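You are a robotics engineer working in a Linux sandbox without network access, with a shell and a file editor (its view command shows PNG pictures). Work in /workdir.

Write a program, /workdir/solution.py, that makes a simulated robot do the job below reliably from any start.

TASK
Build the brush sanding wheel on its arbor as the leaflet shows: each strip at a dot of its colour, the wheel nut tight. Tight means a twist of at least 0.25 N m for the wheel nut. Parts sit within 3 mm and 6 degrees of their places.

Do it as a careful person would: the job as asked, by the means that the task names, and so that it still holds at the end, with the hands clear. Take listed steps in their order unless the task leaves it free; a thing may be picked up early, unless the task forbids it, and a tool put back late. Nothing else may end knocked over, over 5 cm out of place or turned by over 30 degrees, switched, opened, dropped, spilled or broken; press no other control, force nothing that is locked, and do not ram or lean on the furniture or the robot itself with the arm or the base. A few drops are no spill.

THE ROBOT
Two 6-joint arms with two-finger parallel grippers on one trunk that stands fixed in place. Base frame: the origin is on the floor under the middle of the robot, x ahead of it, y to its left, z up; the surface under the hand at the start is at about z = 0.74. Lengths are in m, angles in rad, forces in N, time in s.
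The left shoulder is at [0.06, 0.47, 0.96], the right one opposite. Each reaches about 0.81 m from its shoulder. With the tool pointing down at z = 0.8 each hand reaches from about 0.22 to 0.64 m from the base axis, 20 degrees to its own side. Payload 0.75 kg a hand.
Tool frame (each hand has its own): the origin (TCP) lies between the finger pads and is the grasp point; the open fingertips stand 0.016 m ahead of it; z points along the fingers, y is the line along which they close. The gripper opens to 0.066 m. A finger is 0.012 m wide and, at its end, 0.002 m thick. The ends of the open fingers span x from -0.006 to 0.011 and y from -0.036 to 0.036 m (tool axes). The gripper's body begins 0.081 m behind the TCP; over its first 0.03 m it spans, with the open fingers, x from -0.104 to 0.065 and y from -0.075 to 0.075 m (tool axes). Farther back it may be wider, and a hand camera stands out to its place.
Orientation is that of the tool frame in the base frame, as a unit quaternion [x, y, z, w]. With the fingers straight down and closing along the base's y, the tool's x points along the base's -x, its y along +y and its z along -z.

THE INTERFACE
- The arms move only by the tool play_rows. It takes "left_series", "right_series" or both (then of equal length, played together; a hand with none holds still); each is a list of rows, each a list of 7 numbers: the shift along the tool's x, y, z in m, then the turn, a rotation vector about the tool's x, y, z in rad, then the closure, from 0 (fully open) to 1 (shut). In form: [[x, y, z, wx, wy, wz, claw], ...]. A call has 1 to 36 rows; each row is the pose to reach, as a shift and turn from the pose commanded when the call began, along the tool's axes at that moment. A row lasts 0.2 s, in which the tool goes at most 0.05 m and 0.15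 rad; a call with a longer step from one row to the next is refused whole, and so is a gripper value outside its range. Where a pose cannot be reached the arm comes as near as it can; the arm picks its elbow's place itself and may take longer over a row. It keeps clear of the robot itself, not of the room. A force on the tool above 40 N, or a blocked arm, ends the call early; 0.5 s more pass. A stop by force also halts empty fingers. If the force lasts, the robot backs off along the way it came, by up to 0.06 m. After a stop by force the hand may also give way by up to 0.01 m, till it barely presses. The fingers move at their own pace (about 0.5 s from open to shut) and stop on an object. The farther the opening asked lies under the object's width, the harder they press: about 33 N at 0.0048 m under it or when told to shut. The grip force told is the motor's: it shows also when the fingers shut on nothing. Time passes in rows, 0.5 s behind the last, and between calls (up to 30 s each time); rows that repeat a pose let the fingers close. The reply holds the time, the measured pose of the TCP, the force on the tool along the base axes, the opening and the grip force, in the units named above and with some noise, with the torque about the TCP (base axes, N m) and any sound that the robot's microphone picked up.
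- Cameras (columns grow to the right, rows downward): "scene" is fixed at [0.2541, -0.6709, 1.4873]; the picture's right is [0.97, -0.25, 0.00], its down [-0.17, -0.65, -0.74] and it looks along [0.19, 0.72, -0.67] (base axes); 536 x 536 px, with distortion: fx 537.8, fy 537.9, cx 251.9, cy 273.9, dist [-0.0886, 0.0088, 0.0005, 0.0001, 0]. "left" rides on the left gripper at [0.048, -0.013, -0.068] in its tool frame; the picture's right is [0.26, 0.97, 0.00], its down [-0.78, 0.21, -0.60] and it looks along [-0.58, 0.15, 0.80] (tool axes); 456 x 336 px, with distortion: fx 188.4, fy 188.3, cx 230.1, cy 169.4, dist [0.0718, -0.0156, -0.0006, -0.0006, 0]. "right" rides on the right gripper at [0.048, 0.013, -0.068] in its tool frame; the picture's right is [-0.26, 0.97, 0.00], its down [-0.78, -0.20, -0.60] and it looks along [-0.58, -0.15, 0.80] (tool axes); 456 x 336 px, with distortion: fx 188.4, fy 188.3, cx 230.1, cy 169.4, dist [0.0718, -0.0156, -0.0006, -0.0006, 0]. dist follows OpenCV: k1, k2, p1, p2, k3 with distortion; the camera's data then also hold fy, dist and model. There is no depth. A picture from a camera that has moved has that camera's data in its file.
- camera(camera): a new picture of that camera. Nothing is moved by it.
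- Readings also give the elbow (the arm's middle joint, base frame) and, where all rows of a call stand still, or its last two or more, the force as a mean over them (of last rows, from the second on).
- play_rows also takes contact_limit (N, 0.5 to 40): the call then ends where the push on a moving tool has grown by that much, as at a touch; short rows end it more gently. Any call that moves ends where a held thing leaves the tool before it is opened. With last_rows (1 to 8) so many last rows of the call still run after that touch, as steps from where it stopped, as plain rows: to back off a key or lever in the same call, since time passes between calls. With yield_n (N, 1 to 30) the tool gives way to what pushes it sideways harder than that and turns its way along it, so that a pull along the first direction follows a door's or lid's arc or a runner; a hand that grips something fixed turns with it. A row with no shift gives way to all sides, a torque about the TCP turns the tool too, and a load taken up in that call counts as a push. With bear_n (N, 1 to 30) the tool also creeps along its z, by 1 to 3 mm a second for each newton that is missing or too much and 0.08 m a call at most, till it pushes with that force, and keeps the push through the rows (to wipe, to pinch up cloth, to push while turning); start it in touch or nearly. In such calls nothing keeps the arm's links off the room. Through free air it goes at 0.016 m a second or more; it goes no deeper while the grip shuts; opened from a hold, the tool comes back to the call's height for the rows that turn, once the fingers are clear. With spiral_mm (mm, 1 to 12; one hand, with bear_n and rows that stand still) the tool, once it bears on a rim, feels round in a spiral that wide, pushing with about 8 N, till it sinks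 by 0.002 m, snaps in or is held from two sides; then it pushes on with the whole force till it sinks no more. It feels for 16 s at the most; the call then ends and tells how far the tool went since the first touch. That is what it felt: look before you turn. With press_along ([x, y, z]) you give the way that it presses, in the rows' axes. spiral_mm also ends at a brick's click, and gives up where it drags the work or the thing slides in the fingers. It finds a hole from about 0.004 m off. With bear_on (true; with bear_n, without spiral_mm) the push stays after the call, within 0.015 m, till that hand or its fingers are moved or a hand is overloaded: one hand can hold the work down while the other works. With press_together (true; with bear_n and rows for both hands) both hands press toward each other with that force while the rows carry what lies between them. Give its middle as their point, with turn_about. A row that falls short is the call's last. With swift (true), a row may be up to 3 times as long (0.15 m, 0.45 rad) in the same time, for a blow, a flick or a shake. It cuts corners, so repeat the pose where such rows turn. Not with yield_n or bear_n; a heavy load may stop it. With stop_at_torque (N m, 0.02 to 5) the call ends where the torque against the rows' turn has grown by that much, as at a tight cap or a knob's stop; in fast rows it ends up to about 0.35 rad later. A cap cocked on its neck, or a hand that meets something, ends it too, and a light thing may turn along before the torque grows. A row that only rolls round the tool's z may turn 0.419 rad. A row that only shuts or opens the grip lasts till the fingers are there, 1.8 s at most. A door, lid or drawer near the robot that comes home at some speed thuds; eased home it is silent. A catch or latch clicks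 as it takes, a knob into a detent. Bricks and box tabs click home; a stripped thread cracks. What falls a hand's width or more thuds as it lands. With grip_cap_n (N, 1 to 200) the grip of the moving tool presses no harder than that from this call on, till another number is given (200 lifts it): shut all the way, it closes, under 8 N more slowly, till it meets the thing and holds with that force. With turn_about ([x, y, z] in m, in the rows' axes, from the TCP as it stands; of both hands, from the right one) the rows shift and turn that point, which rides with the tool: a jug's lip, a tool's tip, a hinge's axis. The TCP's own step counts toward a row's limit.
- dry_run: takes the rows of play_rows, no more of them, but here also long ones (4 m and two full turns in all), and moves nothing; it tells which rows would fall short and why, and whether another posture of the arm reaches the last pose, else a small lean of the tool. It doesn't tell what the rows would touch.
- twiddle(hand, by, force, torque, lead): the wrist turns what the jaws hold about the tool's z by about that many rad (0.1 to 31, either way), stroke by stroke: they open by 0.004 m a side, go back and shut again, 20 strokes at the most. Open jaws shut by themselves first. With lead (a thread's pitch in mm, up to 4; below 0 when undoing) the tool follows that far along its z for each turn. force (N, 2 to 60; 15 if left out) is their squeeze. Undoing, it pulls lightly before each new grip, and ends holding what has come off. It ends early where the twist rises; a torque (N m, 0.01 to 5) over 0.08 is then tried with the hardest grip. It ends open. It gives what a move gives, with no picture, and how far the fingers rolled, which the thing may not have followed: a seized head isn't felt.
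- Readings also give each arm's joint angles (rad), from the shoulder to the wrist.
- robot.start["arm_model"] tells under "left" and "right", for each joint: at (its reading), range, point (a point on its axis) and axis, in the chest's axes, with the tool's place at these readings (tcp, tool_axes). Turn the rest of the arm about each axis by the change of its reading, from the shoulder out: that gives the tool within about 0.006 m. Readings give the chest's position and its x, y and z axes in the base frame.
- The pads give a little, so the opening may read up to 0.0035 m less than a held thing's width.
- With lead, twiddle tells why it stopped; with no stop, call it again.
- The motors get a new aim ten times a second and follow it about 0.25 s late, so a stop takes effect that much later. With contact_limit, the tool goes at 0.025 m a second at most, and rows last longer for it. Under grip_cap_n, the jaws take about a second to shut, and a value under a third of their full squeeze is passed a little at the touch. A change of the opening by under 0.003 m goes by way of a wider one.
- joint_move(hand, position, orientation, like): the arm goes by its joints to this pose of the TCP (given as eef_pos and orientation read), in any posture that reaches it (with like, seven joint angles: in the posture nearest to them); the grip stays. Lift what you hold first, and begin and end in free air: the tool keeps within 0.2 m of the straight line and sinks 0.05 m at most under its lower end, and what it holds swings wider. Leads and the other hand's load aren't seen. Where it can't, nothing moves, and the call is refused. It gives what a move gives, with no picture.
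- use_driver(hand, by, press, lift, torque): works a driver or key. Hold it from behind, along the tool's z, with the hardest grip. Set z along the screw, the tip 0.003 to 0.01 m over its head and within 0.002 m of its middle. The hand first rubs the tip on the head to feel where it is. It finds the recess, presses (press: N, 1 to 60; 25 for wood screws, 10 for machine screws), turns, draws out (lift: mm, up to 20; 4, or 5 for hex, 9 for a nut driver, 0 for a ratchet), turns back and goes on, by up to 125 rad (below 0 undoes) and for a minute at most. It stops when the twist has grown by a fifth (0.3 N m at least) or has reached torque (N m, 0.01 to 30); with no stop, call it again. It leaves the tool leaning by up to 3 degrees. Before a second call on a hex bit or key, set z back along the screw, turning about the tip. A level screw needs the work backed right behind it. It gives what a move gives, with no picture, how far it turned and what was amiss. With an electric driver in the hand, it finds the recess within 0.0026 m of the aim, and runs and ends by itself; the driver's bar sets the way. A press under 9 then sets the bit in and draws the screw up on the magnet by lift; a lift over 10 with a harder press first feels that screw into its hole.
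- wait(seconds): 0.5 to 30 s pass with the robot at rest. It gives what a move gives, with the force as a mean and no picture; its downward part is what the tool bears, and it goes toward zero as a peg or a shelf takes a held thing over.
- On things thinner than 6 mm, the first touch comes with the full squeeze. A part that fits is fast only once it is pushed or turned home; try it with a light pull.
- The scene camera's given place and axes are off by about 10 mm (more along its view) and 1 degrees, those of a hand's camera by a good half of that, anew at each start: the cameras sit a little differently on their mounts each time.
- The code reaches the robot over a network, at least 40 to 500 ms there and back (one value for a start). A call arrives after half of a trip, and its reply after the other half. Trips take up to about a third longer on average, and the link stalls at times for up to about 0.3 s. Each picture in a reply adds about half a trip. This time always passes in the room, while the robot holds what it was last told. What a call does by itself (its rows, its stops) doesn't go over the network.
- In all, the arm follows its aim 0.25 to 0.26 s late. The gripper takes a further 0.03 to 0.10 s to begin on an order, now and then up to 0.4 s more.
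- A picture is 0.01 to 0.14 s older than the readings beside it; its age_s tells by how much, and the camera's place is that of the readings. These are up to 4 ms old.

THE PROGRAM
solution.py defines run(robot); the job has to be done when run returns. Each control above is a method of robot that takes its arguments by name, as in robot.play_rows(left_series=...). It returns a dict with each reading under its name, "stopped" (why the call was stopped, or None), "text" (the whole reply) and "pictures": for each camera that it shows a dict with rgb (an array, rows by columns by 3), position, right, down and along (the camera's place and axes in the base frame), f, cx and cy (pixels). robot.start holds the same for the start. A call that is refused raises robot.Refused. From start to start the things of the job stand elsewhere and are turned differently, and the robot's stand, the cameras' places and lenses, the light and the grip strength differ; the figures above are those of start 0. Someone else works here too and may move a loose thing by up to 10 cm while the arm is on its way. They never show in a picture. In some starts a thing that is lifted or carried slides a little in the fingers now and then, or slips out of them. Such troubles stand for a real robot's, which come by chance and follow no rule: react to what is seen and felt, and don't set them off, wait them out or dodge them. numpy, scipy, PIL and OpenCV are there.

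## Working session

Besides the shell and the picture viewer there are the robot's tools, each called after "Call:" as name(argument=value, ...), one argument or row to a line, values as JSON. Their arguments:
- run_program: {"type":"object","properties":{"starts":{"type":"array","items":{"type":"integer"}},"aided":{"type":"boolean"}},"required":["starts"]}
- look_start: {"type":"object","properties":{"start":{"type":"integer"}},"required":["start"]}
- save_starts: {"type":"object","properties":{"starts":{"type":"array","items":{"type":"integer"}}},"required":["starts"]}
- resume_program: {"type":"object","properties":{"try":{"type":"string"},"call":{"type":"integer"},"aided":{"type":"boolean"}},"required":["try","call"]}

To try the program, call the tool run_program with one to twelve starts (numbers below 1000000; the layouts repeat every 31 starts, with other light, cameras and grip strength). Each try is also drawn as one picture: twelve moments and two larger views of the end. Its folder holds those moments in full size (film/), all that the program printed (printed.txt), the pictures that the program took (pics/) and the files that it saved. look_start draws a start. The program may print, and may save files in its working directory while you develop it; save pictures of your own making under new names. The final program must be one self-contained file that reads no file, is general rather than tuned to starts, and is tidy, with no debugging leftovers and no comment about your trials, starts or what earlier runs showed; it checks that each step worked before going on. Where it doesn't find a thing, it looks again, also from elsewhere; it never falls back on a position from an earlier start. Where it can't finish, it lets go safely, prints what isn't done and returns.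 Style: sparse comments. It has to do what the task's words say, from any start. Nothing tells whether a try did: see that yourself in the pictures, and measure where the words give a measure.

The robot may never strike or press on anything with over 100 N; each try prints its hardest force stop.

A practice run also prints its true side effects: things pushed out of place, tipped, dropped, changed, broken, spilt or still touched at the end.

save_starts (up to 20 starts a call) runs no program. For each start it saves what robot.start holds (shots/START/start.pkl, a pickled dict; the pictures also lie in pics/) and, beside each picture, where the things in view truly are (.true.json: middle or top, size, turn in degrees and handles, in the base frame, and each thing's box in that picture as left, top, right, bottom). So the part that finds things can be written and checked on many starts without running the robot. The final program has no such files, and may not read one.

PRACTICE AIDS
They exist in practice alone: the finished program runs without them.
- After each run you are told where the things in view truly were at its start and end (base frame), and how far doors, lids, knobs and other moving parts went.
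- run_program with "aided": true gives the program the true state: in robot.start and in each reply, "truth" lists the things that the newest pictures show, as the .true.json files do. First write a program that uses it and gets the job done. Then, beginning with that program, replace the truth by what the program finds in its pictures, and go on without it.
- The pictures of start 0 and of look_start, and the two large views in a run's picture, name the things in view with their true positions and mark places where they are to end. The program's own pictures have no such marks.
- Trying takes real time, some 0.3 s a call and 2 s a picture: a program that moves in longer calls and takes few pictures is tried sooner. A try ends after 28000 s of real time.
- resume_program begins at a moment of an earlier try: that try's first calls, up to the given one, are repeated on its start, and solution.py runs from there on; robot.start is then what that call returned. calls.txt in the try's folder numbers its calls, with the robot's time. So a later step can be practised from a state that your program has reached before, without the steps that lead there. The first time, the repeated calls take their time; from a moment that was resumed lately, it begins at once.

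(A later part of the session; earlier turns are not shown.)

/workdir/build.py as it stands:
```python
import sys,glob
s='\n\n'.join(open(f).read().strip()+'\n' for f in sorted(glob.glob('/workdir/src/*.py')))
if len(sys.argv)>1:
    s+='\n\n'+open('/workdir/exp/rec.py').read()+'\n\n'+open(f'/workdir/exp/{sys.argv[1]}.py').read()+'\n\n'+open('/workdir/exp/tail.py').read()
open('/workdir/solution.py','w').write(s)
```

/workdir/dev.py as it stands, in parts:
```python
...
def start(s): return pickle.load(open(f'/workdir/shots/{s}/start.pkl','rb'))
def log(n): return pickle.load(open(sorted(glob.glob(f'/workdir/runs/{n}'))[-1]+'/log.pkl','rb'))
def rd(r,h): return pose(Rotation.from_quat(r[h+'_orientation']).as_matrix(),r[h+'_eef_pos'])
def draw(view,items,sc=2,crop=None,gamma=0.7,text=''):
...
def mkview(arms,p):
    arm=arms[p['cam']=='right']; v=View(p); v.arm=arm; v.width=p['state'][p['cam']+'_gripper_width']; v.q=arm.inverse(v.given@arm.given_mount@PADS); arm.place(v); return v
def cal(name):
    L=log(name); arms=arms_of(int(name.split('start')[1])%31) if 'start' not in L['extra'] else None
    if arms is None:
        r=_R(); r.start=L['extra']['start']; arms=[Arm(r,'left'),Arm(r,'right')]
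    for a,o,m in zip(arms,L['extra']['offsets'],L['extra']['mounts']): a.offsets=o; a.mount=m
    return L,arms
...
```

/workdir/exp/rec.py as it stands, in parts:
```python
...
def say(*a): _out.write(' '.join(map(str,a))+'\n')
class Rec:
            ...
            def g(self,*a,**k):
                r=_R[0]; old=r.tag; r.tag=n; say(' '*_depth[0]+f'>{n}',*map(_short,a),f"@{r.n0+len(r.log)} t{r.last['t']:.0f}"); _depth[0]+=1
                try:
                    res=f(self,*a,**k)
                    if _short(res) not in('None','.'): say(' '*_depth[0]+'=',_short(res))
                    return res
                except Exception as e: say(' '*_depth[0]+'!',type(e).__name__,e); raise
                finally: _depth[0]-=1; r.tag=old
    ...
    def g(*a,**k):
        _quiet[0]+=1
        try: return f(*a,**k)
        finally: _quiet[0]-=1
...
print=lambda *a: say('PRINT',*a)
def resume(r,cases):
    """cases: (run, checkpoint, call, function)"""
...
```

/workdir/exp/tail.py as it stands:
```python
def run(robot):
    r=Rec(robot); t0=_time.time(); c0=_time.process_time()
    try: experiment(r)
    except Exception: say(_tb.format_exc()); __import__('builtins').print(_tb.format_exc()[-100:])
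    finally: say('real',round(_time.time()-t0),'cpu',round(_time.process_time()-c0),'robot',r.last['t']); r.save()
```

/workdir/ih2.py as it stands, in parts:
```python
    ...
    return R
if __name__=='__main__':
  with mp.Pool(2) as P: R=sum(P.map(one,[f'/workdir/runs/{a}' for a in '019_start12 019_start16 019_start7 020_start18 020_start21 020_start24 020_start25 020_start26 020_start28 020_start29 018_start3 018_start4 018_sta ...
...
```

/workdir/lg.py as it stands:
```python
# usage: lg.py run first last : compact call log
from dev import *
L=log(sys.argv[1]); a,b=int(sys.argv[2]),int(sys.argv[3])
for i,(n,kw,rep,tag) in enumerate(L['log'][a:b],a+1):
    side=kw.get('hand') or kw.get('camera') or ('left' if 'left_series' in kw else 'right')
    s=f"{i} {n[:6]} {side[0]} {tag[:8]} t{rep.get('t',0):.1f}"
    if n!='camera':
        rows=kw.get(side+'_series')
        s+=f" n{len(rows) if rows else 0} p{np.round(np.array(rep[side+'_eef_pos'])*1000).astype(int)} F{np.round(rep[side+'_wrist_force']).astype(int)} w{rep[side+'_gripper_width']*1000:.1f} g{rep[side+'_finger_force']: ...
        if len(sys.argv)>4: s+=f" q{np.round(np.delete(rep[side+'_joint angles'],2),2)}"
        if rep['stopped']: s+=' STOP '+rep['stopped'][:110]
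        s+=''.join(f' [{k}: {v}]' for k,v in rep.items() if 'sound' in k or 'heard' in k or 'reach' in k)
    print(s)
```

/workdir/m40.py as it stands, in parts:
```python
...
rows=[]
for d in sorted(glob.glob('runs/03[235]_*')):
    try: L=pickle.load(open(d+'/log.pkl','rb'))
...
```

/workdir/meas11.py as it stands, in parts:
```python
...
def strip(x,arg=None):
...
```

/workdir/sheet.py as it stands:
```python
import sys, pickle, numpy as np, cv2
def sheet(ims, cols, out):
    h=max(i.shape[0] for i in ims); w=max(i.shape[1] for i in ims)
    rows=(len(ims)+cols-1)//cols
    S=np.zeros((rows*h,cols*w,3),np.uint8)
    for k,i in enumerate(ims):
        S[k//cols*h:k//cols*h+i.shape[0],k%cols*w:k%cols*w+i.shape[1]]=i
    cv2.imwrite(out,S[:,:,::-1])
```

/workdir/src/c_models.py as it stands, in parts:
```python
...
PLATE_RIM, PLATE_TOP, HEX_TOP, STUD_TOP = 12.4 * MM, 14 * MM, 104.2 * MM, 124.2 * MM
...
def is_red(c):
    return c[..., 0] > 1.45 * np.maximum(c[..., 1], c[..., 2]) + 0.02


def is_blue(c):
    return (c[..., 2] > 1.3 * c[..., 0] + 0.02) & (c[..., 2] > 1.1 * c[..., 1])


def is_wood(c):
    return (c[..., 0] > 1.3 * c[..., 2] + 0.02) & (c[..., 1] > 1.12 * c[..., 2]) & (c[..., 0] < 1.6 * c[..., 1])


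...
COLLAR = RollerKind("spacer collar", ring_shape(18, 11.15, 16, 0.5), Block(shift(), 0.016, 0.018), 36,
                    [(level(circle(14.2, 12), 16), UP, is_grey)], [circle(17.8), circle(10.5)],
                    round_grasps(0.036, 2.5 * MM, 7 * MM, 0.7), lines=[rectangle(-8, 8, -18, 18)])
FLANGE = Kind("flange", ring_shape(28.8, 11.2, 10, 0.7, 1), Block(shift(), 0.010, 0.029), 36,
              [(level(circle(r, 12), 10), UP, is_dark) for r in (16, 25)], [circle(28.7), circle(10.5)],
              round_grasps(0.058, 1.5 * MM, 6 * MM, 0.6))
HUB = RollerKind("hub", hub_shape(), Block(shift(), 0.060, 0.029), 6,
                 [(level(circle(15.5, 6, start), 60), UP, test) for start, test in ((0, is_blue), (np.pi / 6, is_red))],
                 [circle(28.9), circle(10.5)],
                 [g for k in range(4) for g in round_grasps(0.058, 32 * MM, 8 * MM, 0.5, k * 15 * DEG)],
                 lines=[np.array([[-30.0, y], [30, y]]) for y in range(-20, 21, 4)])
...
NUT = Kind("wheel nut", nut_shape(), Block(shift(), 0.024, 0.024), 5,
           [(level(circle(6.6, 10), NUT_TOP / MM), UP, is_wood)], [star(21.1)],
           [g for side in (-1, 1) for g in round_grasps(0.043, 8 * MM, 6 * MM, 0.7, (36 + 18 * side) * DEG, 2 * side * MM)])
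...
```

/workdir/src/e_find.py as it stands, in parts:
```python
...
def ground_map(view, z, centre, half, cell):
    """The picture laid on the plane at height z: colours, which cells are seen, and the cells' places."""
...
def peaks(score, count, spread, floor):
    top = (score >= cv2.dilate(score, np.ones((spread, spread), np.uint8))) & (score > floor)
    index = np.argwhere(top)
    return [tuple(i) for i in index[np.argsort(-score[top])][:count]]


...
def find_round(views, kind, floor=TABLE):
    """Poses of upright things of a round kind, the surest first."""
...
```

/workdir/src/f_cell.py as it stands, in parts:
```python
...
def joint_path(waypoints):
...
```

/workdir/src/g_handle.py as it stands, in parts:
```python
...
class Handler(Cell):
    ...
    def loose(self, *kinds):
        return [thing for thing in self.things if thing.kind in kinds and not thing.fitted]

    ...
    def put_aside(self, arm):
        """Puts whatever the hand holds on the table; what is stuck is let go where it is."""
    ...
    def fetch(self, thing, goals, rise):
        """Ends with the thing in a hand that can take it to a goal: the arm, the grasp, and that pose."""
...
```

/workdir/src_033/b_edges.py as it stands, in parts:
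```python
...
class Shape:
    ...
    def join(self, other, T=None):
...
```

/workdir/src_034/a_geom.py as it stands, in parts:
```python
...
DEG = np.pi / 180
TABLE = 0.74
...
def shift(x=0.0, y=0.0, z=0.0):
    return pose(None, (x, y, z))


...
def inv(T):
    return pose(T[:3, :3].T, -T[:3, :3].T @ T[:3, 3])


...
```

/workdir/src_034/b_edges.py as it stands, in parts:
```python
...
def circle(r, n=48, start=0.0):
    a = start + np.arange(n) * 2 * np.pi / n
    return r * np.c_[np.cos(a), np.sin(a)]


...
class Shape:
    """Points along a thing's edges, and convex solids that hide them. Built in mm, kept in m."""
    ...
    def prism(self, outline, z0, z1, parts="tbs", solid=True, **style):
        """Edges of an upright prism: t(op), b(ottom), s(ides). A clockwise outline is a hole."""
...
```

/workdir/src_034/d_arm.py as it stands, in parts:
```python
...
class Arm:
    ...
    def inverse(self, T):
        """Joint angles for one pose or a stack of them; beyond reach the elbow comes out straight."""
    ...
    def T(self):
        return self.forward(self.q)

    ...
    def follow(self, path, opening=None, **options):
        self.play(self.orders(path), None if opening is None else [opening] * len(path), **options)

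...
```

View /workdir/v/a.png

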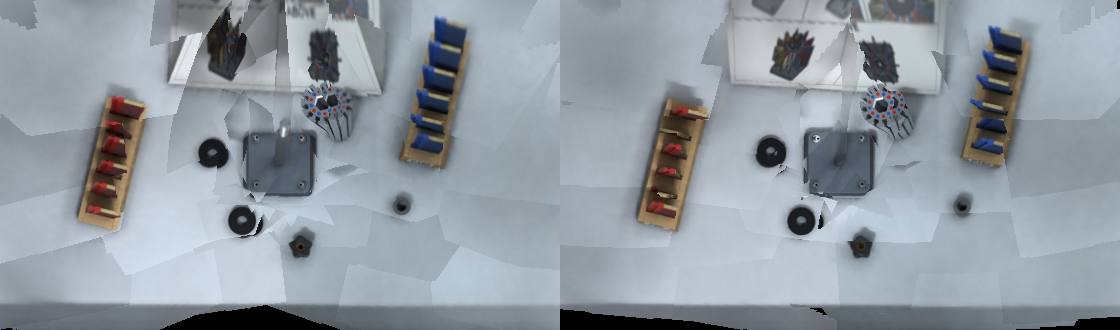

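```bash
cd /workdir && cat > m42.py <<'E'
from dev import *
from multiprocessing import Pool
def rack_scores(views):
    centre, half, cell = (0.52, 0.03), (0.36, 0.62), 0.004
    votes = total = 0
    for view in views:
        rgb, seen, P = ground_map(view, TABLE + 0.015, centre, half, cell)
        rgb = rgb / view.white
        weight = (seen & ~is_red(rgb) & ~is_blue(rgb)) / np.linalg.norm(P - view.T[:3, 3], axis=-1) ** 2
        votes, total = votes + weight * is_wood(rgb), total + weight
    wood = (votes / np.maximum(total, 1e-6) - 0.4 * (total > 0)).astype(np.float32)
    s = np.arange(-40, 41) * cell
    found = []
    for yaw in np.arange(-90, 90, 3) * DEG:
        w = (s[:, None] + 1j * s) * np.exp(-1j * yaw)
        inside = (np.abs(w.real) < 0.128) & (np.abs(w.imag) < 0.041)
        score = cv2.filter2D(wood, -1, (inside / inside.sum()).astype(np.float32), borderType=cv2.BORDER_CONSTANT)
        found += [(score[i], *P[i][:2], yaw) for i in peaks(score, 3, 31, -0.35)]
    out=[]
    for f in sorted(found,reverse=True):
        if all(np.hypot(f[1]-g[1],f[2]-g[2])>0.15 for g in out): out.append(f)
    return np.array(out[:3])
def one(d):
    try:
        L,arms=cal(d)
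        V=[mkview(arms,p) for p in L['pics'][:32]]
        return d,rack_scores(V)[:,0].round(2)
    except Exception as e: return d,str(e)
if __name__=='__main__':
    ds=[d[5:] for d in sorted(glob.glob('runs/03[235]_*'))+sorted(glob.glob('runs/02[0-9]_*')) if os.path.exists(d+'/log.pkl')]
    with Pool(4) as p:
        for d,r in p.imap(one,ds): print(d.replace('start',''),r,end='; ')
E
nproc; timeout 560 python3 m42.py; sed -n 1,60p src/b_edges.py
```

```text
2
032_1 'left'; 033_11 [0.58 0.27 0.  ]; 033_18 [0.58 0.44 0.  ]; 033_23 [0.56 0.37 0.  ]; 033_25 [0.57 0.43 0.  ]; 033_37 [0.58 0.37 0.  ]; 033_38 [0.59 0.41 0.  ]; 033_41 [0.56 0.37 0.  ]; 033_43 [0.57 0.25 0.  ]; 033_44 [0.5  0.37 0.  ]; 033_45 [0.56 0.38 0.  ]; 033_8 [ 0.58  0.41 -0.  ]; 033_9 [0.58 0.32 0.  ]; 035_1001 [0.57 0.33 0.  ]; 035_1007 [0.57 0.2  0.  ]; 035_1008 [0.59 0.34 0.  ]; 035_1010 [0.57 0.44 0.  ]; 020_14 [0.56 0.42 0.  ]; 020_18 [0.57 0.47 0.  ]; 020_19 [0.57 0.35 0.  ]; 020_20 [0.53 0.39 0.  ]; 020_21 [0.58 0.26 0.  ]; 020_22 [0.45 0.44 0.  ]; 020_24 [0.56 0.3  0.  ]; 020_25 [0.56 0.44 0.  ]; 020_26 [0.54 0.36 0.  ]; 020_27 [0.57 0.4  0.  ]; 020_28 [0.45 0.4  0.  ]; 020_29 [0.58 0.24 0.  ]; 021_0 [0.5  0.45 0.  ]; 021_1 [0.57 0.32 0.  ]; 021_13 [0.47 0.35 0.  ]; 021_2 [0.56 0.22 0.  ]; 021_23 [0.56 0.32 0.  ]; 021_24 [0.56 0.31 0.  ]; 021_25 [0.56 0.41 0.  ]; 021_28 [0.43 0.4  0.  ]; 021_3 [0.54 0.27 0.  ]; 021_30 [0.57 0.33 0.  ]; 021_4 [0.57 0.44 0.  ]; 021_5 [0.57 0.39 0.  ]; 022_13 'left'; 023_25 'right'; 024_5 'right'; 025_1 'left'; 027_0 'offsets'; 028_1 'left'; 029_5 'right'; # ---------------------------------------------------------------- pictures and edge fitting

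class View:
    """An undistorted picture with its gradients."""

    def __init__(self, picture):
        self.f = np.array([picture["f"], picture.get("fy", picture["f"])], float)
        self.c = np.array([picture["cx"], picture["cy"]], float)
        K = np.array([[self.f[0], 0, self.c[0]], [0, self.f[1], self.c[1]], [0, 0, 1]])
        raw = np.asarray(picture["rgb"], np.float32)
        h, w = raw.shape[:2]
        dist = np.array(picture.get("dist", np.zeros(5)), float)
        mx, my = cv2.initUndistortRectifyMap(K, dist, None, K, (w, h), cv2.CV_32FC1)
        rgb = cv2.remap(raw, mx, my, cv2.INTER_CUBIC, borderMode=cv2.BORDER_REPLICATE).clip(0, 255)
        self.valid = ((mx > 2) & (mx < w - 3) & (my > 2) & (my < h - 3)).astype(np.float32)
        self.soft = cv2.GaussianBlur(rgb, (0, 0), 0.6)
        self.gx = cv2.Scharr(self.soft, -1, 1, 0, scale=1 / 32)
        self.gy = cv2.Scharr(self.soft, -1, 0, 1, scale=1 / 32)
        few = self.soft[::4, ::4].reshape(-1, 3)
        self.white = few[np.argsort(few.sum(1))[len(few) * 6 // 10:len(few) * 9 // 10]].mean(0) + 1
        axes = np.array([picture["right"], picture["down"], picture["along"]], float).T
        self.given = pose(Rotation.from_matrix(axes).as_matrix(), picture["position"])
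        self.T = self.given
        self.blockers = []

    def project(self, P):
        return P[..., :2] / np.maximum(P[..., 2:], 1e-3) * self.f + self.c

    def pixel(self, P):
        return self.project(apply(inv(self.T), P))

    def on_plane(self, uv, z):
        n = (np.asarray(uv, float) - self.c) / self.f
        d = np.concatenate([n, np.ones_like(n[..., :1])], -1) @ self.T[:3, :3].T
        return self.T[:3, 3] + d * ((z - self.T[2, 3]) / np.minimum(d[..., 2:], -1e-6))

    @staticmethod
    def sample(image, uv):
        uv = np.asarray(uv, np.float32)
        if uv.size == 0:
            return np.zeros(uv.shape[:-1] + image.shape[2:], np.float32)
        grid = uv if uv.ndim == 3 else uv[None]
        out = cv2.remap(image, grid[..., 0], grid[..., 1], cv2.INTER_LINEAR)
        return out if uv.ndim == 3 else out[0]

    def sees(self, P):
        """Which points (camera frame) lie in the picture and behind no blocker."""
        ok = (P[:, 2] > 0.012) & (self.sample(self.valid, self.project(P)) > 0.99)
        for T, solids in self.blockers:
            ok &= ~hidden(apply(inv(T), P), inv(T)[:3, 3], solids, 1.0 * MM)
        return ok

    def free(self):
        """Mask of the pixels that no blocker covers."""
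        h, w = self.valid.shape
        v, u = np.mgrid[1:h:3, 1:w:3]
        rays = np.c_[(np.c_[u.ravel(), v.ravel()] - self.c) / self.f, np.ones(u.size)]
        mask = cv2.erode(self.sees(rays * 0.3).reshape(u.shape).astype(np.float32), np.ones((3, 3)))
        return cv2.resize(mask, (w, h), interpolation=cv2.INTER_NEAREST)
```

```bash
cd /workdir && cat > m43.py <<'E'
from dev import *
from multiprocessing import Pool
def one(d):
    try:
        L,arms=cal(d)
        V=[mkview(arms,p) for p in L['pics'][:32]]
        out=[]
        for k,n in ((HUB,2),(FLANGE,4),(NUT,3),(COLLAR,3)):
            out.append(k.name[0]+':'+' '.join('%.1f(%d,%d)'%(s,*T[:2,3]*100) for s,T in find_round(V,k)[:n]))
        return d,' | '.join(out)
    except Exception as e: return d,str(e)
if __name__=='__main__':
    ds=[d[5:] for d in sorted(glob.glob('runs/03[35]_*'))[::-1] if os.path.exists(d+'/log.pkl')]
    with Pool(2) as p:
        for d,r in p.imap(one,ds): print(d.replace('start',''),r)
E
timeout 570 python3 m43.py
```

```text
035_1010 h:6.6(40,10) | f:10.5(55,-9) 3.2(33,-10) 0.3(73,-8) | w:6.7(42,1) | s:1.2(27,11)
035_1008 h:2.4(61,14) | f:10.2(49,15) 0.8(54,-8) 0.7(34,-6) | w:8.2(54,-8) | s:2.2(38,13) 0.4(54,-8) 0.3(85,11)
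035_1007 h:3.8(60,-8) | f:7.8(54,16) 6.0(40,10) 0.5(59,-7) 0.3(85,0) | w:1.8(35,-1) | s:3.9(43,-21) 0.4(69,6) 0.3(90,12)
035_1001 h:0.8(66,36) | f:12.3(58,-7) 4.4(36,-6) | w:3.2(32,-20) | s:2.4(30,5) 0.4(57,-5) 0.4(32,-21)
033_9 h:0.7(66,36) | f:12.1(58,-6) 3.7(36,-6) | w:2.6(32,-20) | s:2.3(30,5)
033_8 h:2.0(34,24) | f:9.4(61,8) 2.9(69,31) | w:7.7(51,-6) | s:7.0(57,21) 0.5(51,-7) 0.4(56,18)
033_45 h:9.4(43,13) | f:9.8(55,-16) 9.4(55,14) | w:3.3(40,-9) | s:5.2(43,-1) 0.3(80,-11) 0.3(86,-3)
033_44 h:4.3(58,-3) | f:9.7(52,30) 6.7(45,13) | w:4.2(40,-2) | s:3.0(31,35)
033_43 h:3.8(50,22) | f:11.1(54,-7) 3.7(38,2) | w:2.8(38,-17) | s:1.6(35,-5) 0.4(52,21) 0.3(81,6)
033_41 h:6.5(38,8) | f:7.1(57,-16) 2.8(30,-2) | w:2.7(37,-10) | s:8.5(58,10) 0.3(84,0)
033_38 h:2.0(60,-8) | f:8.5(49,-13) 4.5(35,7) | w:5.1(40,-1) | s:7.5(43,7) 0.3(88,3) 0.3(90,-2)
033_37 h:2.7(44,44) | f:9.6(52,-9) 5.2(42,11) | w:1.7(24,-3) | s:7.2(59,11) 0.3(45,35) 0.3(90,7)
033_25 h:6.5(54,12) | f:11.1(58,-5) 4.0(74,33) | w:2.8(30,0) | s:5.7(47,20) 0.4(57,18) 0.3(92,12)
033_23 h:6.1(54,-12) | f:8.3(48,16) 4.3(41,0) | w:2.8(42,-7) | s:11.3(61,-6) 0.3(90,9) 0.3(84,2)
033_18 h:3.1(40,10) | f:10.7(55,-9) 2.2(33,-10) | w:7.9(42,1) | s:0.6(27,11) 0.3(87,12)
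033_11 h:5.7(46,16) | f:9.9(61,5) 7.4(57,-14) | w:1.8(37,-12) | s:5.7(54,20) 0.4(57,-12) 0.3(84,3)
```

```bash
cd /workdir && grep -n "checkpoint" runs/035_start1008/out.txt | tail -5; awk 'NR>=575 && NR<=765' runs/035_start1008/out.txt | grep -v ">sunk\|check_hold" | cut -c1-110 | awk '/miss/{m=$0; next} {if(m){print m; m=""} print}' | sed 's/^ *//' | paste -sd'|' | fold -w 4000
```

```text
489:== checkpoint f13 call 570 t 1382.5
527:== checkpoint f14 call 605 t 1475.8
644:== checkpoint f15 call 703 t 1738.6
762:== checkpoint f16 call 787 t 1958.1
844:== checkpoint w17 call 906 t 2287.9
held#165 3 best 0.87 [  0.   -0.6   0.1 -13.9  -1.1  -9.2]|see#165 wheel 0.00 0 [ 0. -0.  0.  0. -0.  0.]|>enter left [549.2 30.0 839.4 0] 0.0007 @654 t1610|miss [-0.1 -0.1 -0.5]|= 0.0009505|= 0.001122|= False|held#166 3 best 0.90 [-0.   0.7  0.  14.   0.6  2.9]|see#166 wheel 0.00 0 [ 0. -0.  0. -0.  0.  0.]|>enter left [547.2 30.0 839.4 0] 0.0007 @660 t1626|miss [-0.   0.2 -1.1]|= 0.001116|= 0.001404|= False|held#167 3 best 0.86 [-0.4  2.2  2.  33.4  7.2 -4.9]|see#167 wheel 0.81 102 [ 2.1 -0.7  0.3  3.3 -2.1 -5.8]|held#168 3 best 0.86 [ 0.  -0.1 -1.3  1.2 -0.1 10.4]|see#168 wheel 0.08 11 [-0.6 -0.   0.2 -0.1 -1.8 -5.2]|>enter left [548.6 31.9 840.1 -0] 0.0007 @672 t1654|miss [1.  0.7 0.5]|= 0.001841|= 0.0023|= False|held#169 3 best 0.87 [ 0.   0.6  0.1 19.3 -0.3 26.3]|see#169 wheel 0.00 0 [ 0. -0.  0. -0.  0. -0.]|>enter left [548.5 29.9 840.1 -0] 0.0007 @681 t1683|miss [ 0.1  0.  -1. ]|= 0.001021|= 0.001133|= False|held#170 3 best 0.87 [ 0.1 -0.2 -0.1  0.8 -1.8  3.3]|see#170 wheel 0.00 0 [ 0. -0.  0. -0.  0. -0.]|held#171 3 best 0.89 [-0.   0.4 -0.   8.6  1.4  4.4]|see#171 wheel 0.00 0 [ 0. -0.  0. -0. -0.  0.]|>enter left [546.6 32.0 839.7 0] 0.0007 @693 t1709|miss [1.6 0.6 0.7]|= 0.005837|=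 0.01341|= True|= -0.001759|>slot_state fine strip hub @702 t1739|see#172 wheel 0.89 195 [ 1.  -1.6 -0.6  2.9 -3.5 18.3]|= (True False)|== checkpoint f15 call 703 t 1738.6|>attempt flange . . @703 t1739|>slide_on flange @703 t1739|>get_at flange @703 t1739|>route flange . 0.0492 @703 t1739|= (1.174 left g(0,35) [0.0 0.0 0.0 80] [524.5 32.0 839.7 160] 0)|>pick left flange g(0,35) [0.0 0.0 0.0 80] @703 t1739|see#173 flange 0.83 92 [-2.3 -1.8 -1.  -3.7 -5.4  0. ]|miss [0.8 1.3 0.5]|held#174 1 best 0.77 [ 1.5 -0.2  0.4 -7.3 -6.  -0. ]|>enter left [524.5 32.0 843.9 160] 0.0007 True @713 t1763|miss [-0.4  0.1 -1. ]|= 0.001111|= 0.001111|= False|held#175 7 best 0.67 [  0.2   0.1   0.1   0.3 -11.3  -0. ]|>enter left [524.5 32.0 843.9 160] 0.0007 True @721 t1788|miss [0.6 0.1 1. ]|= 0.001063|= 0.001063|= False|held#176 7 best 0.64 [-0.   0.  -0.   0.4  1.   0. ]|>enter left [523.5 32.3 843.9 160] 0.0007 True @726 t1800|miss [-0.1  0.3  0.1]|= 0.0006919|= 0.0006919|= False|held#177 7 best 0.66 [ 0.2 -0.   0.1  0.4 -1.4  0. ]|>enter left [525.4 31.6 843.9 160] 0.0007 True @734 t1825|miss [ 0.2 -0.  -1. ]|= -0.0008288|= -0.0008288|= False|held#178 7 best 0.67 [-0.1 -0.  -0.1 -1.2 -1.   0. ]|>enter left [524.1 31.0 843.9 160] 0.0007 True @739 t1836|miss [ 0.4 -0.5  0.5]|= 0.0007323|= 0.0007323|= False|held#179 7 best 0.64 [  0.2  -0.    0.1   1.2 -22.2  -0. ]|>enter left [524.8 32.9 843.9 160] 0.0007 True @744 t1848|miss [-0.  -0.6 -0.1]|= 0.0009823|= 0.0009823|= False|held#180 7 best 0.62 [-0.   0.   0.   0.  -0.3  0. ]|>enter left [524.5 32.0 843.9 160] 0.0007 True @750 t1864|miss [-0.1  0.4 -0.2]|= 0.0008058|= 0.0008058|= False|held#181 7 best 0.61 [-0.1 -0.  -0.  -0.2  0.8  0. ]|>enter left [524.5 32.0 843.9 160] 0.0007 True @755 t1875|miss [-0.1 -0.  -0.1]|= 0.0001369|= 0.0001369|=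 False|! Failed the flange does not go onto the arbor|PRINT Trying again: the flange does not go onto the arbor.|>put_aside left @758 t1885|>lift_out left @758 t1885|= True|>set_down left [370.0 0.0 740.0 170] 0.066 @759 t1887|miss [ 0.9  1.  -1. ]|>slide_on flange @766 t1905|>get_at flange @766 t1905|>route flange . 0.0492 @766 t1905|= (1.071 left g(0,35) [0.0 0.0 0.0 0] [524.5 32.0 839.7 160] 0)|>pick left flange g(0,35) [0.0 0.0 0.0 0] @766 t1905|see#182 flange 0.70 93 [-0.1 -0.1 -2.3  4.  -4.3 -0. ]|miss [-0.3 -0.6  0.5]|held#183 1 best 0.74 [ 0.7 -0.2  0.9  0.7 -2.  -0. ]|>enter left [524.5 32.0 843.9 160] 0.0007 True @777 t1930|miss [-0.3 -0.2  0.1]|= 0.004853|= 0.005248|= True|>is_seated flange @786 t1958|see#184 flange 0.51 93 [-0.2  0.8 -1.  -5.2  2.6 -0.1]|= True|== checkpoint f16 call 787 t 1958.1|>attempt wheel nut . . @787 t1958|>start_nut wheel nut @787 t1958|>get_at wheel nut @787 t1958
```

```bash
cd /workdir && cat > m44.py <<'E'
from dev import *
L,arms=cal('035_start1008')
ims=[]
for n in (174,175,181,183):
    v=mkview(arms,L['pics'][n]); F=max([f for f in L['extra']['fits'] if f[0]==n],key=lambda f:f[4])
    P=inv(v.T)@L['extra']['plate']
    ims.append(draw(v,[(FLANGE.shape,F[3]),(Shape(2).prism(circle(17/3**.5,6),100,104.2,'ts').prism(circle(5,16),104.2,124.2,'ts'),P)],2,(110,40,350,220),0.55,str(n)))
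sheet(ims,2,'v/a.png')
E
python3 m44.py
```

```text
(no output)
```

View /workdir/v/a.png

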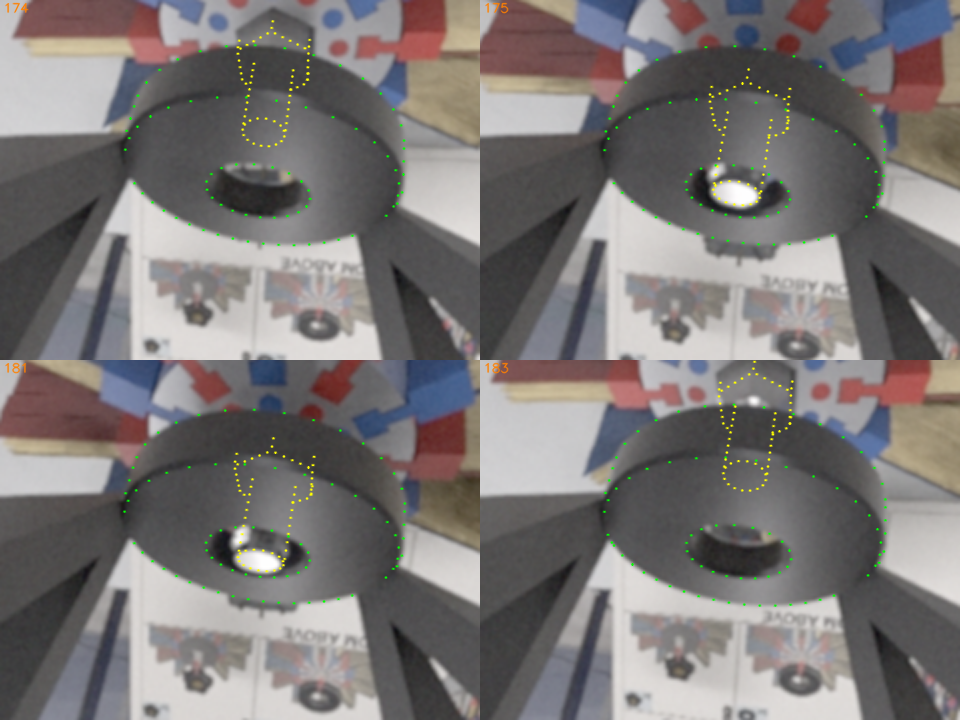

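```bash
cd /workdir && cat > m45.py <<'E'
from dev import *
L,arms=cal('035_start1008')
for n in (172,174,175,178,181,183,184):
    p=L['pics'][n]
    print(n,[(t['name'][:2],)+tuple(np.round(np.array(t.get('middle',t.get('top')))*1000,1).tolist()[2 if 'strip' in t['name'] else 0:]) for t in p['truth'] if np.hypot(*(np.array(t.get('middle',t.get('top')))[:2]-[.525,.032]))<0.06])
print(L['pics'][174]['truth'][0])
E
python3 m45.py; python3 lg.py 035_start1008 708 730; python3 lg.py 035_start1008 776 786
```

```text
709 play_r l pick t1752.8 n6 p[500 152 797] F[12 -7 -8] w56.0 g33
710 play_r l slide_on t1759.4 n26 p[525  34 904] F[-1  3  3] w56.0 g32
711 play_r l slide_on t1761.7 n8 p[525  36 889] F[-4  4  2] w56.0 g32
712 camera l check_ho t0.0
713 play_r l slide_on t1763.3 n4 p[528  35 876] F[ 1 -1  4] w56.0 g33
714 play_r l enter t1767.7 n19 p[527  34 868] F[-1  0  3] w56.0 g33
715 play_r l enter t1772.2 n19 p[526  34 866] F[-2  2  3] w56.0 g33
716 play_r l enter t1776.6 n19 p[527  34 868] F[-1  2  3] w56.0 g33
717 play_r l enter t1781.0 n19 p[527  35 865] F[-3  3  4] w56.0 g33
718 play_r l enter t1784.7 n15 p[527  34 861] F[ 0 -1  8] w56.0 g33
719 play_r l slide_on t1786.9 n8 p[529  35 872] F[1 0 4] w56.0 g33
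720 camera l check_ho t0.0
721 play_r l slide_on t1788.0 n1 p[528  36 872] F[ 15 -17  -4] w56.0 g33
722 play_r l enter t1792.5 n19 p[528  35 867] F[0 0 4] w56.0 g33
723 play_r l enter t1796.1 n15 p[527  34 861] F[-2  1  7] w56.0 g33
724 play_r l slide_on t1798.4 n8 p[526  36 868] F[-5  5  3] w56.0 g33
725 camera l check_ho t0.0
726 play_r l slide_on t1799.7 n2 p[526  36 868] F[ 3 -3 -9] w56.0 g33
727 play_r l enter t1804.2 n19 p[527  36 866] F[ 1 -2  2] w56.0 g32
728 play_r l enter t1808.6 n19 p[525  36 865] F[-6  6  2] w56.0 g33
729 play_r l enter t1813.1 n19 p[527  36 867] F[ 2 -2  2] w56.0 g33
730 play_r l enter t1817.5 n19 p[526  36 866] F[-6  6  2] w56.0 g33
777 play_r l slide_on t1930.2 n5 p[527  34 876] F[ 2 -1  4] w56.0 g33
778 play_r l enter t1934.7 n19 p[528  34 867] F[0 0 4] w56.0 g33
779 play_r l enter t1939.1 n19 p[527  33 867] F[ 0 -1  3] w56.0 g33
780 play_r l enter t1943.5 n19 p[528  36 864] F[ 3 -2  3] w56.0 g33
781 play_r l enter t1948.0 n19 p[527  34 866] F[ 1 -2  4] w56.0 g33
782 play_r l enter t1951.6 n15 p[527  34 857] F[-2  2  4] w56.0 g33
783 play_r l enter t1954.0 n9 p[527  34 857] F[ 2 -5  9] w56.0 g33
784 play_r l slide_on t1955.0 n1 p[527  34 857] F[-5  5  4] w56.0 g33
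785 play_r l slide_on t1956.4 n3 p[528  35 857] F[-4  3  4] w64.0 g0
786 play_r l slide_on t1958.1 n5 p[507  41 891] F[ 12 -13  -4] w64.0 g0Traceback (most recent call last):
  File "/workdir/m45.py", line 5, in <module>
    print(n,[(t['name'][:2],)+tuple(np.round(np.array(t.get('middle',t.get('top')))*1000,1).tolist()[2 if 'strip' in t['name'] else 0:]) for t in p['truth'] if np.hypot(*(np.array(t.get('middle',t.get('top')))[:2]-[.525,.032]))<0.06])
                                                                                                                                                                           ~~~~~~~~~~~~~~~~~~~~~~~~~~~~~~~~~~~~~~^^^^
IndexError: too many indices for array: array is 0-dimensional, but 1 were indexed
```

```bash
cd /workdir && cat > m45.py <<'E'
from dev import *
L,arms=cal('035_start1008')
print(L['pics'][174]['truth'][0])
for n in (172,174,175,178,181,183,184):
    p=L['pics'][n]
    print(n,[(t['name'][:2],)+tuple(np.round(np.array(t['middle'])*1000,1).tolist()[2 if 'strip' in t['name'] else 0:]) for t in p['truth'] if 'middle' in t and np.hypot(*(np.array(t['middle'])[:2]-[.525,.032]))<0.06])
E
python3 m45.py
```

```text
{'name': 'spacer collar', 'centre': [0.525, 0.032, 0.762], 'size': [0.036, 0.036, 0.016], 'yaw': -176.0, 'tilt': 0, 'foot_top_z': [0.754, 0.77]}
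172 []
174 []
175 []
178 []
181 []
183 []
184 []
```

```bash
cd /workdir && sed -i "s/'middle'/'centre'/g" m45.py && python3 m45.py
```

```text
{'name': 'spacer collar', 'centre': [0.525, 0.032, 0.762], 'size': [0.036, 0.036, 0.016], 'yaw': -176.0, 'tilt': 0, 'foot_top_z': [0.754, 0.77]}
172 [('sp', 525.0, 32.0, 762.0), ('fl', 525.0, 32.0, 775.0), ('sl', 525.0, 32.0, 810.0), ('co', 810.0), ('co', 810.0), ('co', 810.0), ('co', 810.0), ('co', 810.0), ('co', 810.0), ('fi', 810.0), ('fi', 810.0), ('fi', 810.0), ('fi', 810.0), ('fi', 810.0), ('fi', 810.0)]
174 [('sp', 525.0, 32.0, 762.0), ('fl', 524.0, 33.0, 877.0), ('fl', 525.0, 32.0, 775.0), ('sl', 525.0, 32.0, 810.0), ('co', 810.0), ('co', 810.0), ('co', 810.0), ('co', 810.0), ('co', 810.0), ('co', 810.0), ('fi', 810.0), ('fi', 810.0), ('fi', 810.0), ('fi', 810.0), ('fi', 810.0), ('fi', 810.0)]
175 [('sp', 525.0, 32.0, 762.0), ('fl', 528.0, 32.0, 859.0), ('fl', 525.0, 32.0, 775.0), ('sl', 525.0, 32.0, 810.0), ('co', 810.0), ('co', 810.0), ('co', 810.0), ('co', 810.0), ('co', 810.0), ('co', 810.0), ('fi', 810.0), ('fi', 810.0), ('fi', 810.0), ('fi', 810.0), ('fi', 810.0), ('fi', 810.0)]
178 [('sp', 525.0, 32.0, 762.0), ('fl', 526.0, 32.0, 859.0), ('fl', 525.0, 32.0, 775.0), ('sl', 525.0, 32.0, 810.0), ('co', 810.0), ('co', 810.0), ('co', 810.0), ('co', 810.0), ('co', 810.0), ('co', 810.0), ('fi', 810.0), ('fi', 810.0), ('fi', 810.0), ('fi', 810.0), ('fi', 810.0), ('fi', 810.0)]
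181 [('sp', 525.0, 32.0, 762.0), ('fl', 526.0, 31.0, 859.0), ('fl', 525.0, 32.0, 775.0), ('sl', 525.0, 32.0, 810.0), ('co', 810.0), ('co', 810.0), ('co', 810.0), ('co', 810.0), ('co', 810.0), ('co', 810.0), ('fi', 810.0), ('fi', 810.0), ('fi', 810.0), ('fi', 810.0), ('fi', 810.0), ('fi', 810.0)]
183 [('sp', 525.0, 32.0, 762.0), ('fl', 526.0, 33.0, 880.0), ('fl', 525.0, 32.0, 775.0), ('sl', 525.0, 32.0, 810.0), ('co', 810.0), ('co', 810.0), ('co', 810.0), ('co', 810.0), ('co', 810.0), ('co', 810.0), ('fi', 810.0), ('fi', 810.0), ('fi', 810.0), ('fi', 810.0), ('fi', 810.0), ('fi', 810.0)]
184 [('sp', 525.0, 32.0, 762.0), ('fl', 525.0, 31.0, 845.0), ('fl', 525.0, 32.0, 775.0), ('sl', 525.0, 32.0, 810.0), ('co', 810.0), ('co', 810.0), ('co', 810.0), ('co', 810.0), ('co', 810.0), ('co', 810.0), ('fi', 810.0), ('fi', 810.0), ('fi', 810.0), ('fi', 810.0), ('fi', 810.0), ('fi', 810.0)]
```

```bash
cd /workdir && cat > m46.py <<'E'
import re,glob,collections
C=collections.defaultdict(list)
for d in sorted(glob.glob('runs/02[01]_*')+glob.glob('runs/03[35]_*')):
    try: L=open(d+'/out.txt').read().split('\n')
    except Exception: continue
    n=0
    for l in L:
        s=l.strip()
        if s.startswith('>enter'): n+=1
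        if s.startswith('== checkpoint'):
            k=s.split()[2]; k=k if k in('s1','f2','h3','f16') else k[0]+'*'
            C[k].append(n); n=0
for k,v in C.items(): print(k,sorted(collections.Counter(v).items()))
E
python3 m46.py; awk 'NR>=528 && NR<=576' runs/035_start1008/out.txt | grep -v ">sunk\|check_hold" | cut -c1-110 | awk '/miss/{m=$0; next} {if(m){print m; m=""} print}' | sed 's/^ *//' | paste -sd'|'
```

```text
s* [(0, 40)]
s1 [(1, 30), (2, 7), (3, 3)]
f2 [(1, 32), (2, 6), (3, 2)]
h3 [(1, 39)]
c* [(1, 222), (2, 11), (3, 1)]
f* [(1, 208), (2, 14), (3, 2), (4, 3), (5, 1), (7, 1), (8, 1)]
f16 [(1, 28), (2, 3), (3, 3), (9, 1)]
w* [(0, 34)]
>attempt fine strip . . @605 t1476|>slot_in fine strip hub 0 @605 t1476|>get_at fine strip @605 t1476|>route fine strip . 0.07 @605 t1476|= (4.615 right g(-90,30) [0.0 0.0 0.0 0] [344.8 0.0 740.0 0] None)|>pick right fine strip g(-90,30) [0.0 0.0 0.0 0] @605 t1476|see#158 fine strip 0.92 235 [-3.4  2.6 -0.6  4.4 30.3  8.6]|miss [ 0.7  0.5 -0.5]|>set_down right [344.8 0.0 740.0 0] 0.066 @612 t1502|held#159 3 best 0.92 [ -1.2   0.6   1.   -4.1  32.  -10.3]|miss [0.9 0.6 0.4]|>get_at fine strip @620 t1522|>route fine strip . 0.07 @620 t1522|= (2.568 left g(89,50) [0.0 0.0 0.0 0] [546.6 32.0 814.7 0] 0)|>pick left fine strip g(89,50) [0.0 0.0 0.0 0] @620 t1522|see#160 fine strip 0.91 325 [-1.8 -0.8 -2.4  1.6 15.3 26.7]|miss [-0.5 -0.5  0. ]|held#161 3 best 0.82 [ -0.8   1.7   0.6   6.7  17.6 -17.7]|see#161 wheel 0.84 210 [ 2.  -2.4 -0.7  1.1 -3.2 15.5]|held#162 3 best 0.88 [ 0.1  1.3  0.7 44.5 -3.4 -6.4]|see#162 wheel 0.20 24 [-0.5 -0.   0.2 -0.1 -1.8 -5.1]|>enter left [548.4 29.8 839.2 1] 0.0007 @634 t1557|miss [-0.1 -0.6 -0.9]|= -0.0002385|= -0.0005162|= False|held#163 3 best 0.87 [ -0.2   0.5  -0.8  -3.8   3.  -29.4]|see#163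 wheel 0.19 24 [-0.7 -0.   0.3 -0.2 -2.6 -8.3]|>enter left [548.4 29.8 839.2 1] 0.0007 @641 t1577|miss [-0.4  0.  -0.6]|= 0.0005256|= 0.0005348|= False|held#164 3 best 0.88 [ -0.    1.3  -0.1  25.2  -0.2 -29.4]|see#164 wheel 0.76 122 [ 1.8 -1.8 -0.4  4.3 -1.8  3. ]|held#165 3 best 0.87 [  0.   -0.6   0.1 -13.9  -1.1  -9.2]
```

```bash
cd /workdir && cat exp/e9.py | head -40; grep -n "checkpoint" runs/035_start1007/out.txt | head -4; sed -n 70,85p runs/035_start1007/out.txt
```

```text
def hub_lying(job):
    job.stack+=0.01
    job.loose(HUB)[0].lose(); job.stack_up(HUB)
def far_flange(job):
    JOINT_LOW[4]=0.15; f=job.loose(FLANGE)[0]; f.lose(); job.get_at(f); job.stack_up(FLANGE)
def tight(job):
    job.stack_up(COLLAR); job.stack_up(FLANGE)
    for thing in job.loose(FLANGE, NUT): job.insist(job.keep_handy, thing)
    job.stack_up(HUB)
def lay(job,thing,T,grasps):
    # practice only: puts a thing down in another attitude
    pick,pt=job.hold_costs(thing,[thing.T],0.04,grasps); put,qt=job.hold_costs(thing,T,0.04,grasps)
    n,a,g=np.unravel_index((pick+put).argmin(),put.shape); say('lay',(pick+put).min()); K=thing.kind.turns
    job.pick(job.arms[a],thing,grasps[g],K[pt[0,a,g]]); job.set_down(job.arms[a],T[n]@K[qt[n,a,g]],grasps[g].opening)
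def topple(job):
    c=job.loose(COLLAR)[0]; h=job.loose(HUB)[0]
    S=lambda t:[T for T,k in zip(*job.stations(t,lying=True)) if k<0.5 and T[2,2]<0.5]
    lay(job,c,S(c),COLLAR.grasps); c.lose(); job.stack_up(COLLAR); job.stack_up(FLANGE)
    lay(job,h,S(h),HUB.grasps+HUB.lying_grasps)
    lay(job,h,[T@pose(rot_y(np.pi),0.06*UP) for T,k in zip(*job.stations(h)) if k<0.5],HUB.lying_grasps); h.lose(); job.stack_up(HUB)
def experiment(r):
    resume(r,[('021_start13','f2',137,hub_lying),('021_start1','f15',468,far_flange),('021_start25','stock',0,tight),('021_start5','stock',0,topple)])
2:== checkpoint stock call 134 t 244.2
34:== checkpoint s1 call 155 t 332.2
58:== checkpoint f2 call 176 t 395.3
86:== checkpoint h3 call 196 t 455.8
   miss [-0.6 -0.1 -0.6]
  >check_hold right @185 t423
   held#71 3 best 0.84 [-0.5 -0.4 -0.4 -5.4  4.7  7. ]
  >enter right [524.7 30.7 844.2 180] 0.0007 False @187 t425
   miss [-0.6 -1.3 -3.2]
   miss [-0.8 -0.4 -3.1]
   miss [ 0.7 -0.3  0.1]
   miss [ 0.4 -0.5 -1. ]
   >sunk right [524.7 30.7 844.2 180] @192 t448
    = 0.007068
   >sunk right [524.7 30.7 844.2 180] @192 t448
    = 0.007068
   = True
 >is_seated hub @195 t456
  see#72 hub 0.75 437 [-0.1  0.3 -0.1  5.  -3.1 -6.8]
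  = True
```

```bash
cd /workdir && grep -n "def resume" -A22 exp/rec.py; sed -n 120,160p exp/rec.py
```

```text
129:def resume(r,cases):
130-    """cases: (run, checkpoint, call, function)"""
131-    for run,cp,call,f in cases:
132-        L=_pk.load(open(f'/workdir/runs/{run}/log.pkl','rb')); c0=L['extra']['cp'][cp]['call']; n0=L['extra'].get('n0',0)
133-        reps=[c for c in L['log'][:(call or c0)-n0] if c[0]!='camera']
134-        if abs(reps[-1][2]['t']-r.start.get('t',reps[-1][2]['t']))<2.5 and (not 'left_eef_pos' in r.start or np.allclose(reps[-1][2]['left_eef_pos']+reps[-1][2]['right_eef_pos'],list(r.start['left_eef_pos'])+list(r.start['right_eef_pos']),atol=0.002)): break
135-    else: raise Exception('no case')
136-    job=restore(r,run,cp); r.n0=r.extra['n0']=call or c0
137-    if call:
138-        for a in job.arms:
139-            a.closure=1-min(a.width,OPEN)/OPEN; a.regain()
140-        job.working=max(job.arms,key=lambda a:np.abs(a.q-job.rest_angles(a)).max())
141-    say('case',run,cp,call); checkpoint(job,'resumed'); f(job)
142-trace(Job,'drag','get_at','keep_handy')
    _ts(s); checkpoint(s,'stock')
    for t in s.things:
        if t.rack is None: say(t.kind.name,_short(t.T))
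    say('plate',_short(s.plate),[a.offsets*1000 for a in s.arms])
Job.take_stock=_t
_nh=nut_height
def nut_height(*a):
    h=_nh(*a); say(' '*_depth[0]+'nut height',h and round(h*1000,1)); return h
print=lambda *a: say('PRINT',*a)
def resume(r,cases):
    """cases: (run, checkpoint, call, function)"""
    for run,cp,call,f in cases:
        L=_pk.load(open(f'/workdir/runs/{run}/log.pkl','rb')); c0=L['extra']['cp'][cp]['call']; n0=L['extra'].get('n0',0)
        reps=[c for c in L['log'][:(call or c0)-n0] if c[0]!='camera']
        if abs(reps[-1][2]['t']-r.start.get('t',reps[-1][2]['t']))<2.5 and (not 'left_eef_pos' in r.start or np.allclose(reps[-1][2]['left_eef_pos']+reps[-1][2]['right_eef_pos'],list(r.start['left_eef_pos'])+list(r.start['right_eef_pos']),atol=0.002)): break
    else: raise Exception('no case')
    job=restore(r,run,cp); r.n0=r.extra['n0']=call or c0
    if call:
        for a in job.arms:
            a.closure=1-min(a.width,OPEN)/OPEN; a.regain()
        job.working=max(job.arms,key=lambda a:np.abs(a.q-job.rest_angles(a)).max())
    say('case',run,cp,call); checkpoint(job,'resumed'); f(job)
trace(Job,'drag','get_at','keep_handy')
```

```bash
cd /workdir && cat > exp/e10.py <<'E'
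def shuttle(job):
    hub=job.loose(HUB)[0]; seat=job.plate@shift(z=job.stack)
    arm,grasp,seat=job.fetch(hub,[seat],STUD_TOP-job.stack+0.025)
    q0=arm.q; T1=shift(z=STUD_TOP-job.stack+0.02)@seat@inv(hub.held); q1=arm.inverse(T1); say('q0',q0*100,'q1',q1*100)
    q0=q0-[0,0.25,0,0,0,0]
    for less in (0,0.06,0.12,0.18):
      for slow in (1,1,2,4):
        q=q1-[0,0,less,0,0,0]
        res=[]
        for a,b in ((q0,q),(q,q0)):
            a=arm.q; n=len(joint_path([a,b]))*slow
            try: arm.follow([a+(b-a)*k/n for k in range(1,n+1)]); res.append('ok %.0f'%np.linalg.norm(arm.reply['right_wrist_force']))
            except Stopped as s: res.append('STOP n%d %s q2=%.2f F%s'%(n,str(s)[22:31],arm.q[2],np.array(arm.reply['right_wrist_force'])))
        say('q2 %.2f'%q[2],'slow',slow,res)
    job.put_aside(arm)
def experiment(r):
    resume(r,[('035_start1007','f2',0,shuttle)])
E
python3 build.py e10
```

```text
(no output)
```

Call:
resume_program(
  try="035_start1007",
  call=176,
  aided=true,
)

```text
start 1007: the program ran to its end; ended at 496 s after 55 calls; force stops 13, the hardest at 40 N; side effects: bw hub is still touched; picture: runs/036_start1007/film.png
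truly, at the start (base frame, m): spacer collar middle [0.439, -0.214, 0.748], turned -92.0 degrees; flange middle [0.408, 0.106, 0.745], turned 12.0 degrees; flange middle [0.546, 0.167, 0.745], turned -16.0 degrees; slotted hub middle [0.603, -0.086, 0.77], turned 74.0 degrees; coarse brush strip middle [0.42, 0.39, 0.778], turned -104.0 degrees; coarse brush strip middle [0.459, 0.381, 0.778], turned -104.0 degrees; coarse brush strip middle [0.498, 0.371, 0.778], turned -104.0 degrees; coarse brush strip middle [0.537, 0.362, 0.778], turned -104.0 degrees; coarse brush strip middle [0.576, 0.352, 0.778], turned -104.0 degrees; coarse brush strip middle [0.615, 0.343, 0.778], turned -104.0 degrees; fine brush strip middle [0.551, -0.259, 0.778], turned -103.0 degrees; fine brush strip middle [0.59, -0.268, 0.778], turned -103.0 degrees; fine brush strip middle [0.629, -0.277, 0.778], turned -103.0 degrees; fine brush strip middle [0.668, -0.287, 0.778], turned -103.0 degrees; fine brush strip middle [0.707, -0.296, 0.778], turned -103.0 degrees; fine brush strip middle [0.746, -0.305, 0.778], turned -103.0 degrees
truly, at the end (base frame, m): spacer collar middle [0.525, 0.032, 0.762], turned 8.0 degrees; flange middle [0.408, 0.106, 0.745], turned 12.0 degrees; flange middle [0.525, 0.032, 0.775], turned -5.0 degrees; slotted hub middle [0.548, 0.037, 0.969], turned 88.0 degrees; coarse brush strip middle [0.42, 0.39, 0.778], turned -104.0 degrees; coarse brush strip middle [0.459, 0.381, 0.778], turned -104.0 degrees; coarse brush strip middle [0.498, 0.371, 0.778], turned -104.0 degrees; coarse brush strip middle [0.537, 0.362, 0.778], turned -104.0 degrees; coarse brush strip middle [0.576, 0.352, 0.778], turned -104.0 degrees; coarse brush strip middle [0.615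, 0.343, 0.778], turned -104.0 degrees; fine brush strip middle [0.551, -0.259, 0.778], turned -103.0 degrees; fine brush strip middle [0.59, -0.268, 0.778], turned -103.0 degrees; fine brush strip middle [0.629, -0.277, 0.778], turned -103.0 degrees; fine brush strip middle [0.668, -0.287, 0.778], turned -103.0 degrees; fine brush strip middle [0.707, -0.296, 0.778], turned -103.0 degrees; fine brush strip middle [0.746, -0.305, 0.778], turned -103.0 degrees
ts limit at 40 N (the readings are from after the stop); the commanded pose is now the measured one
```

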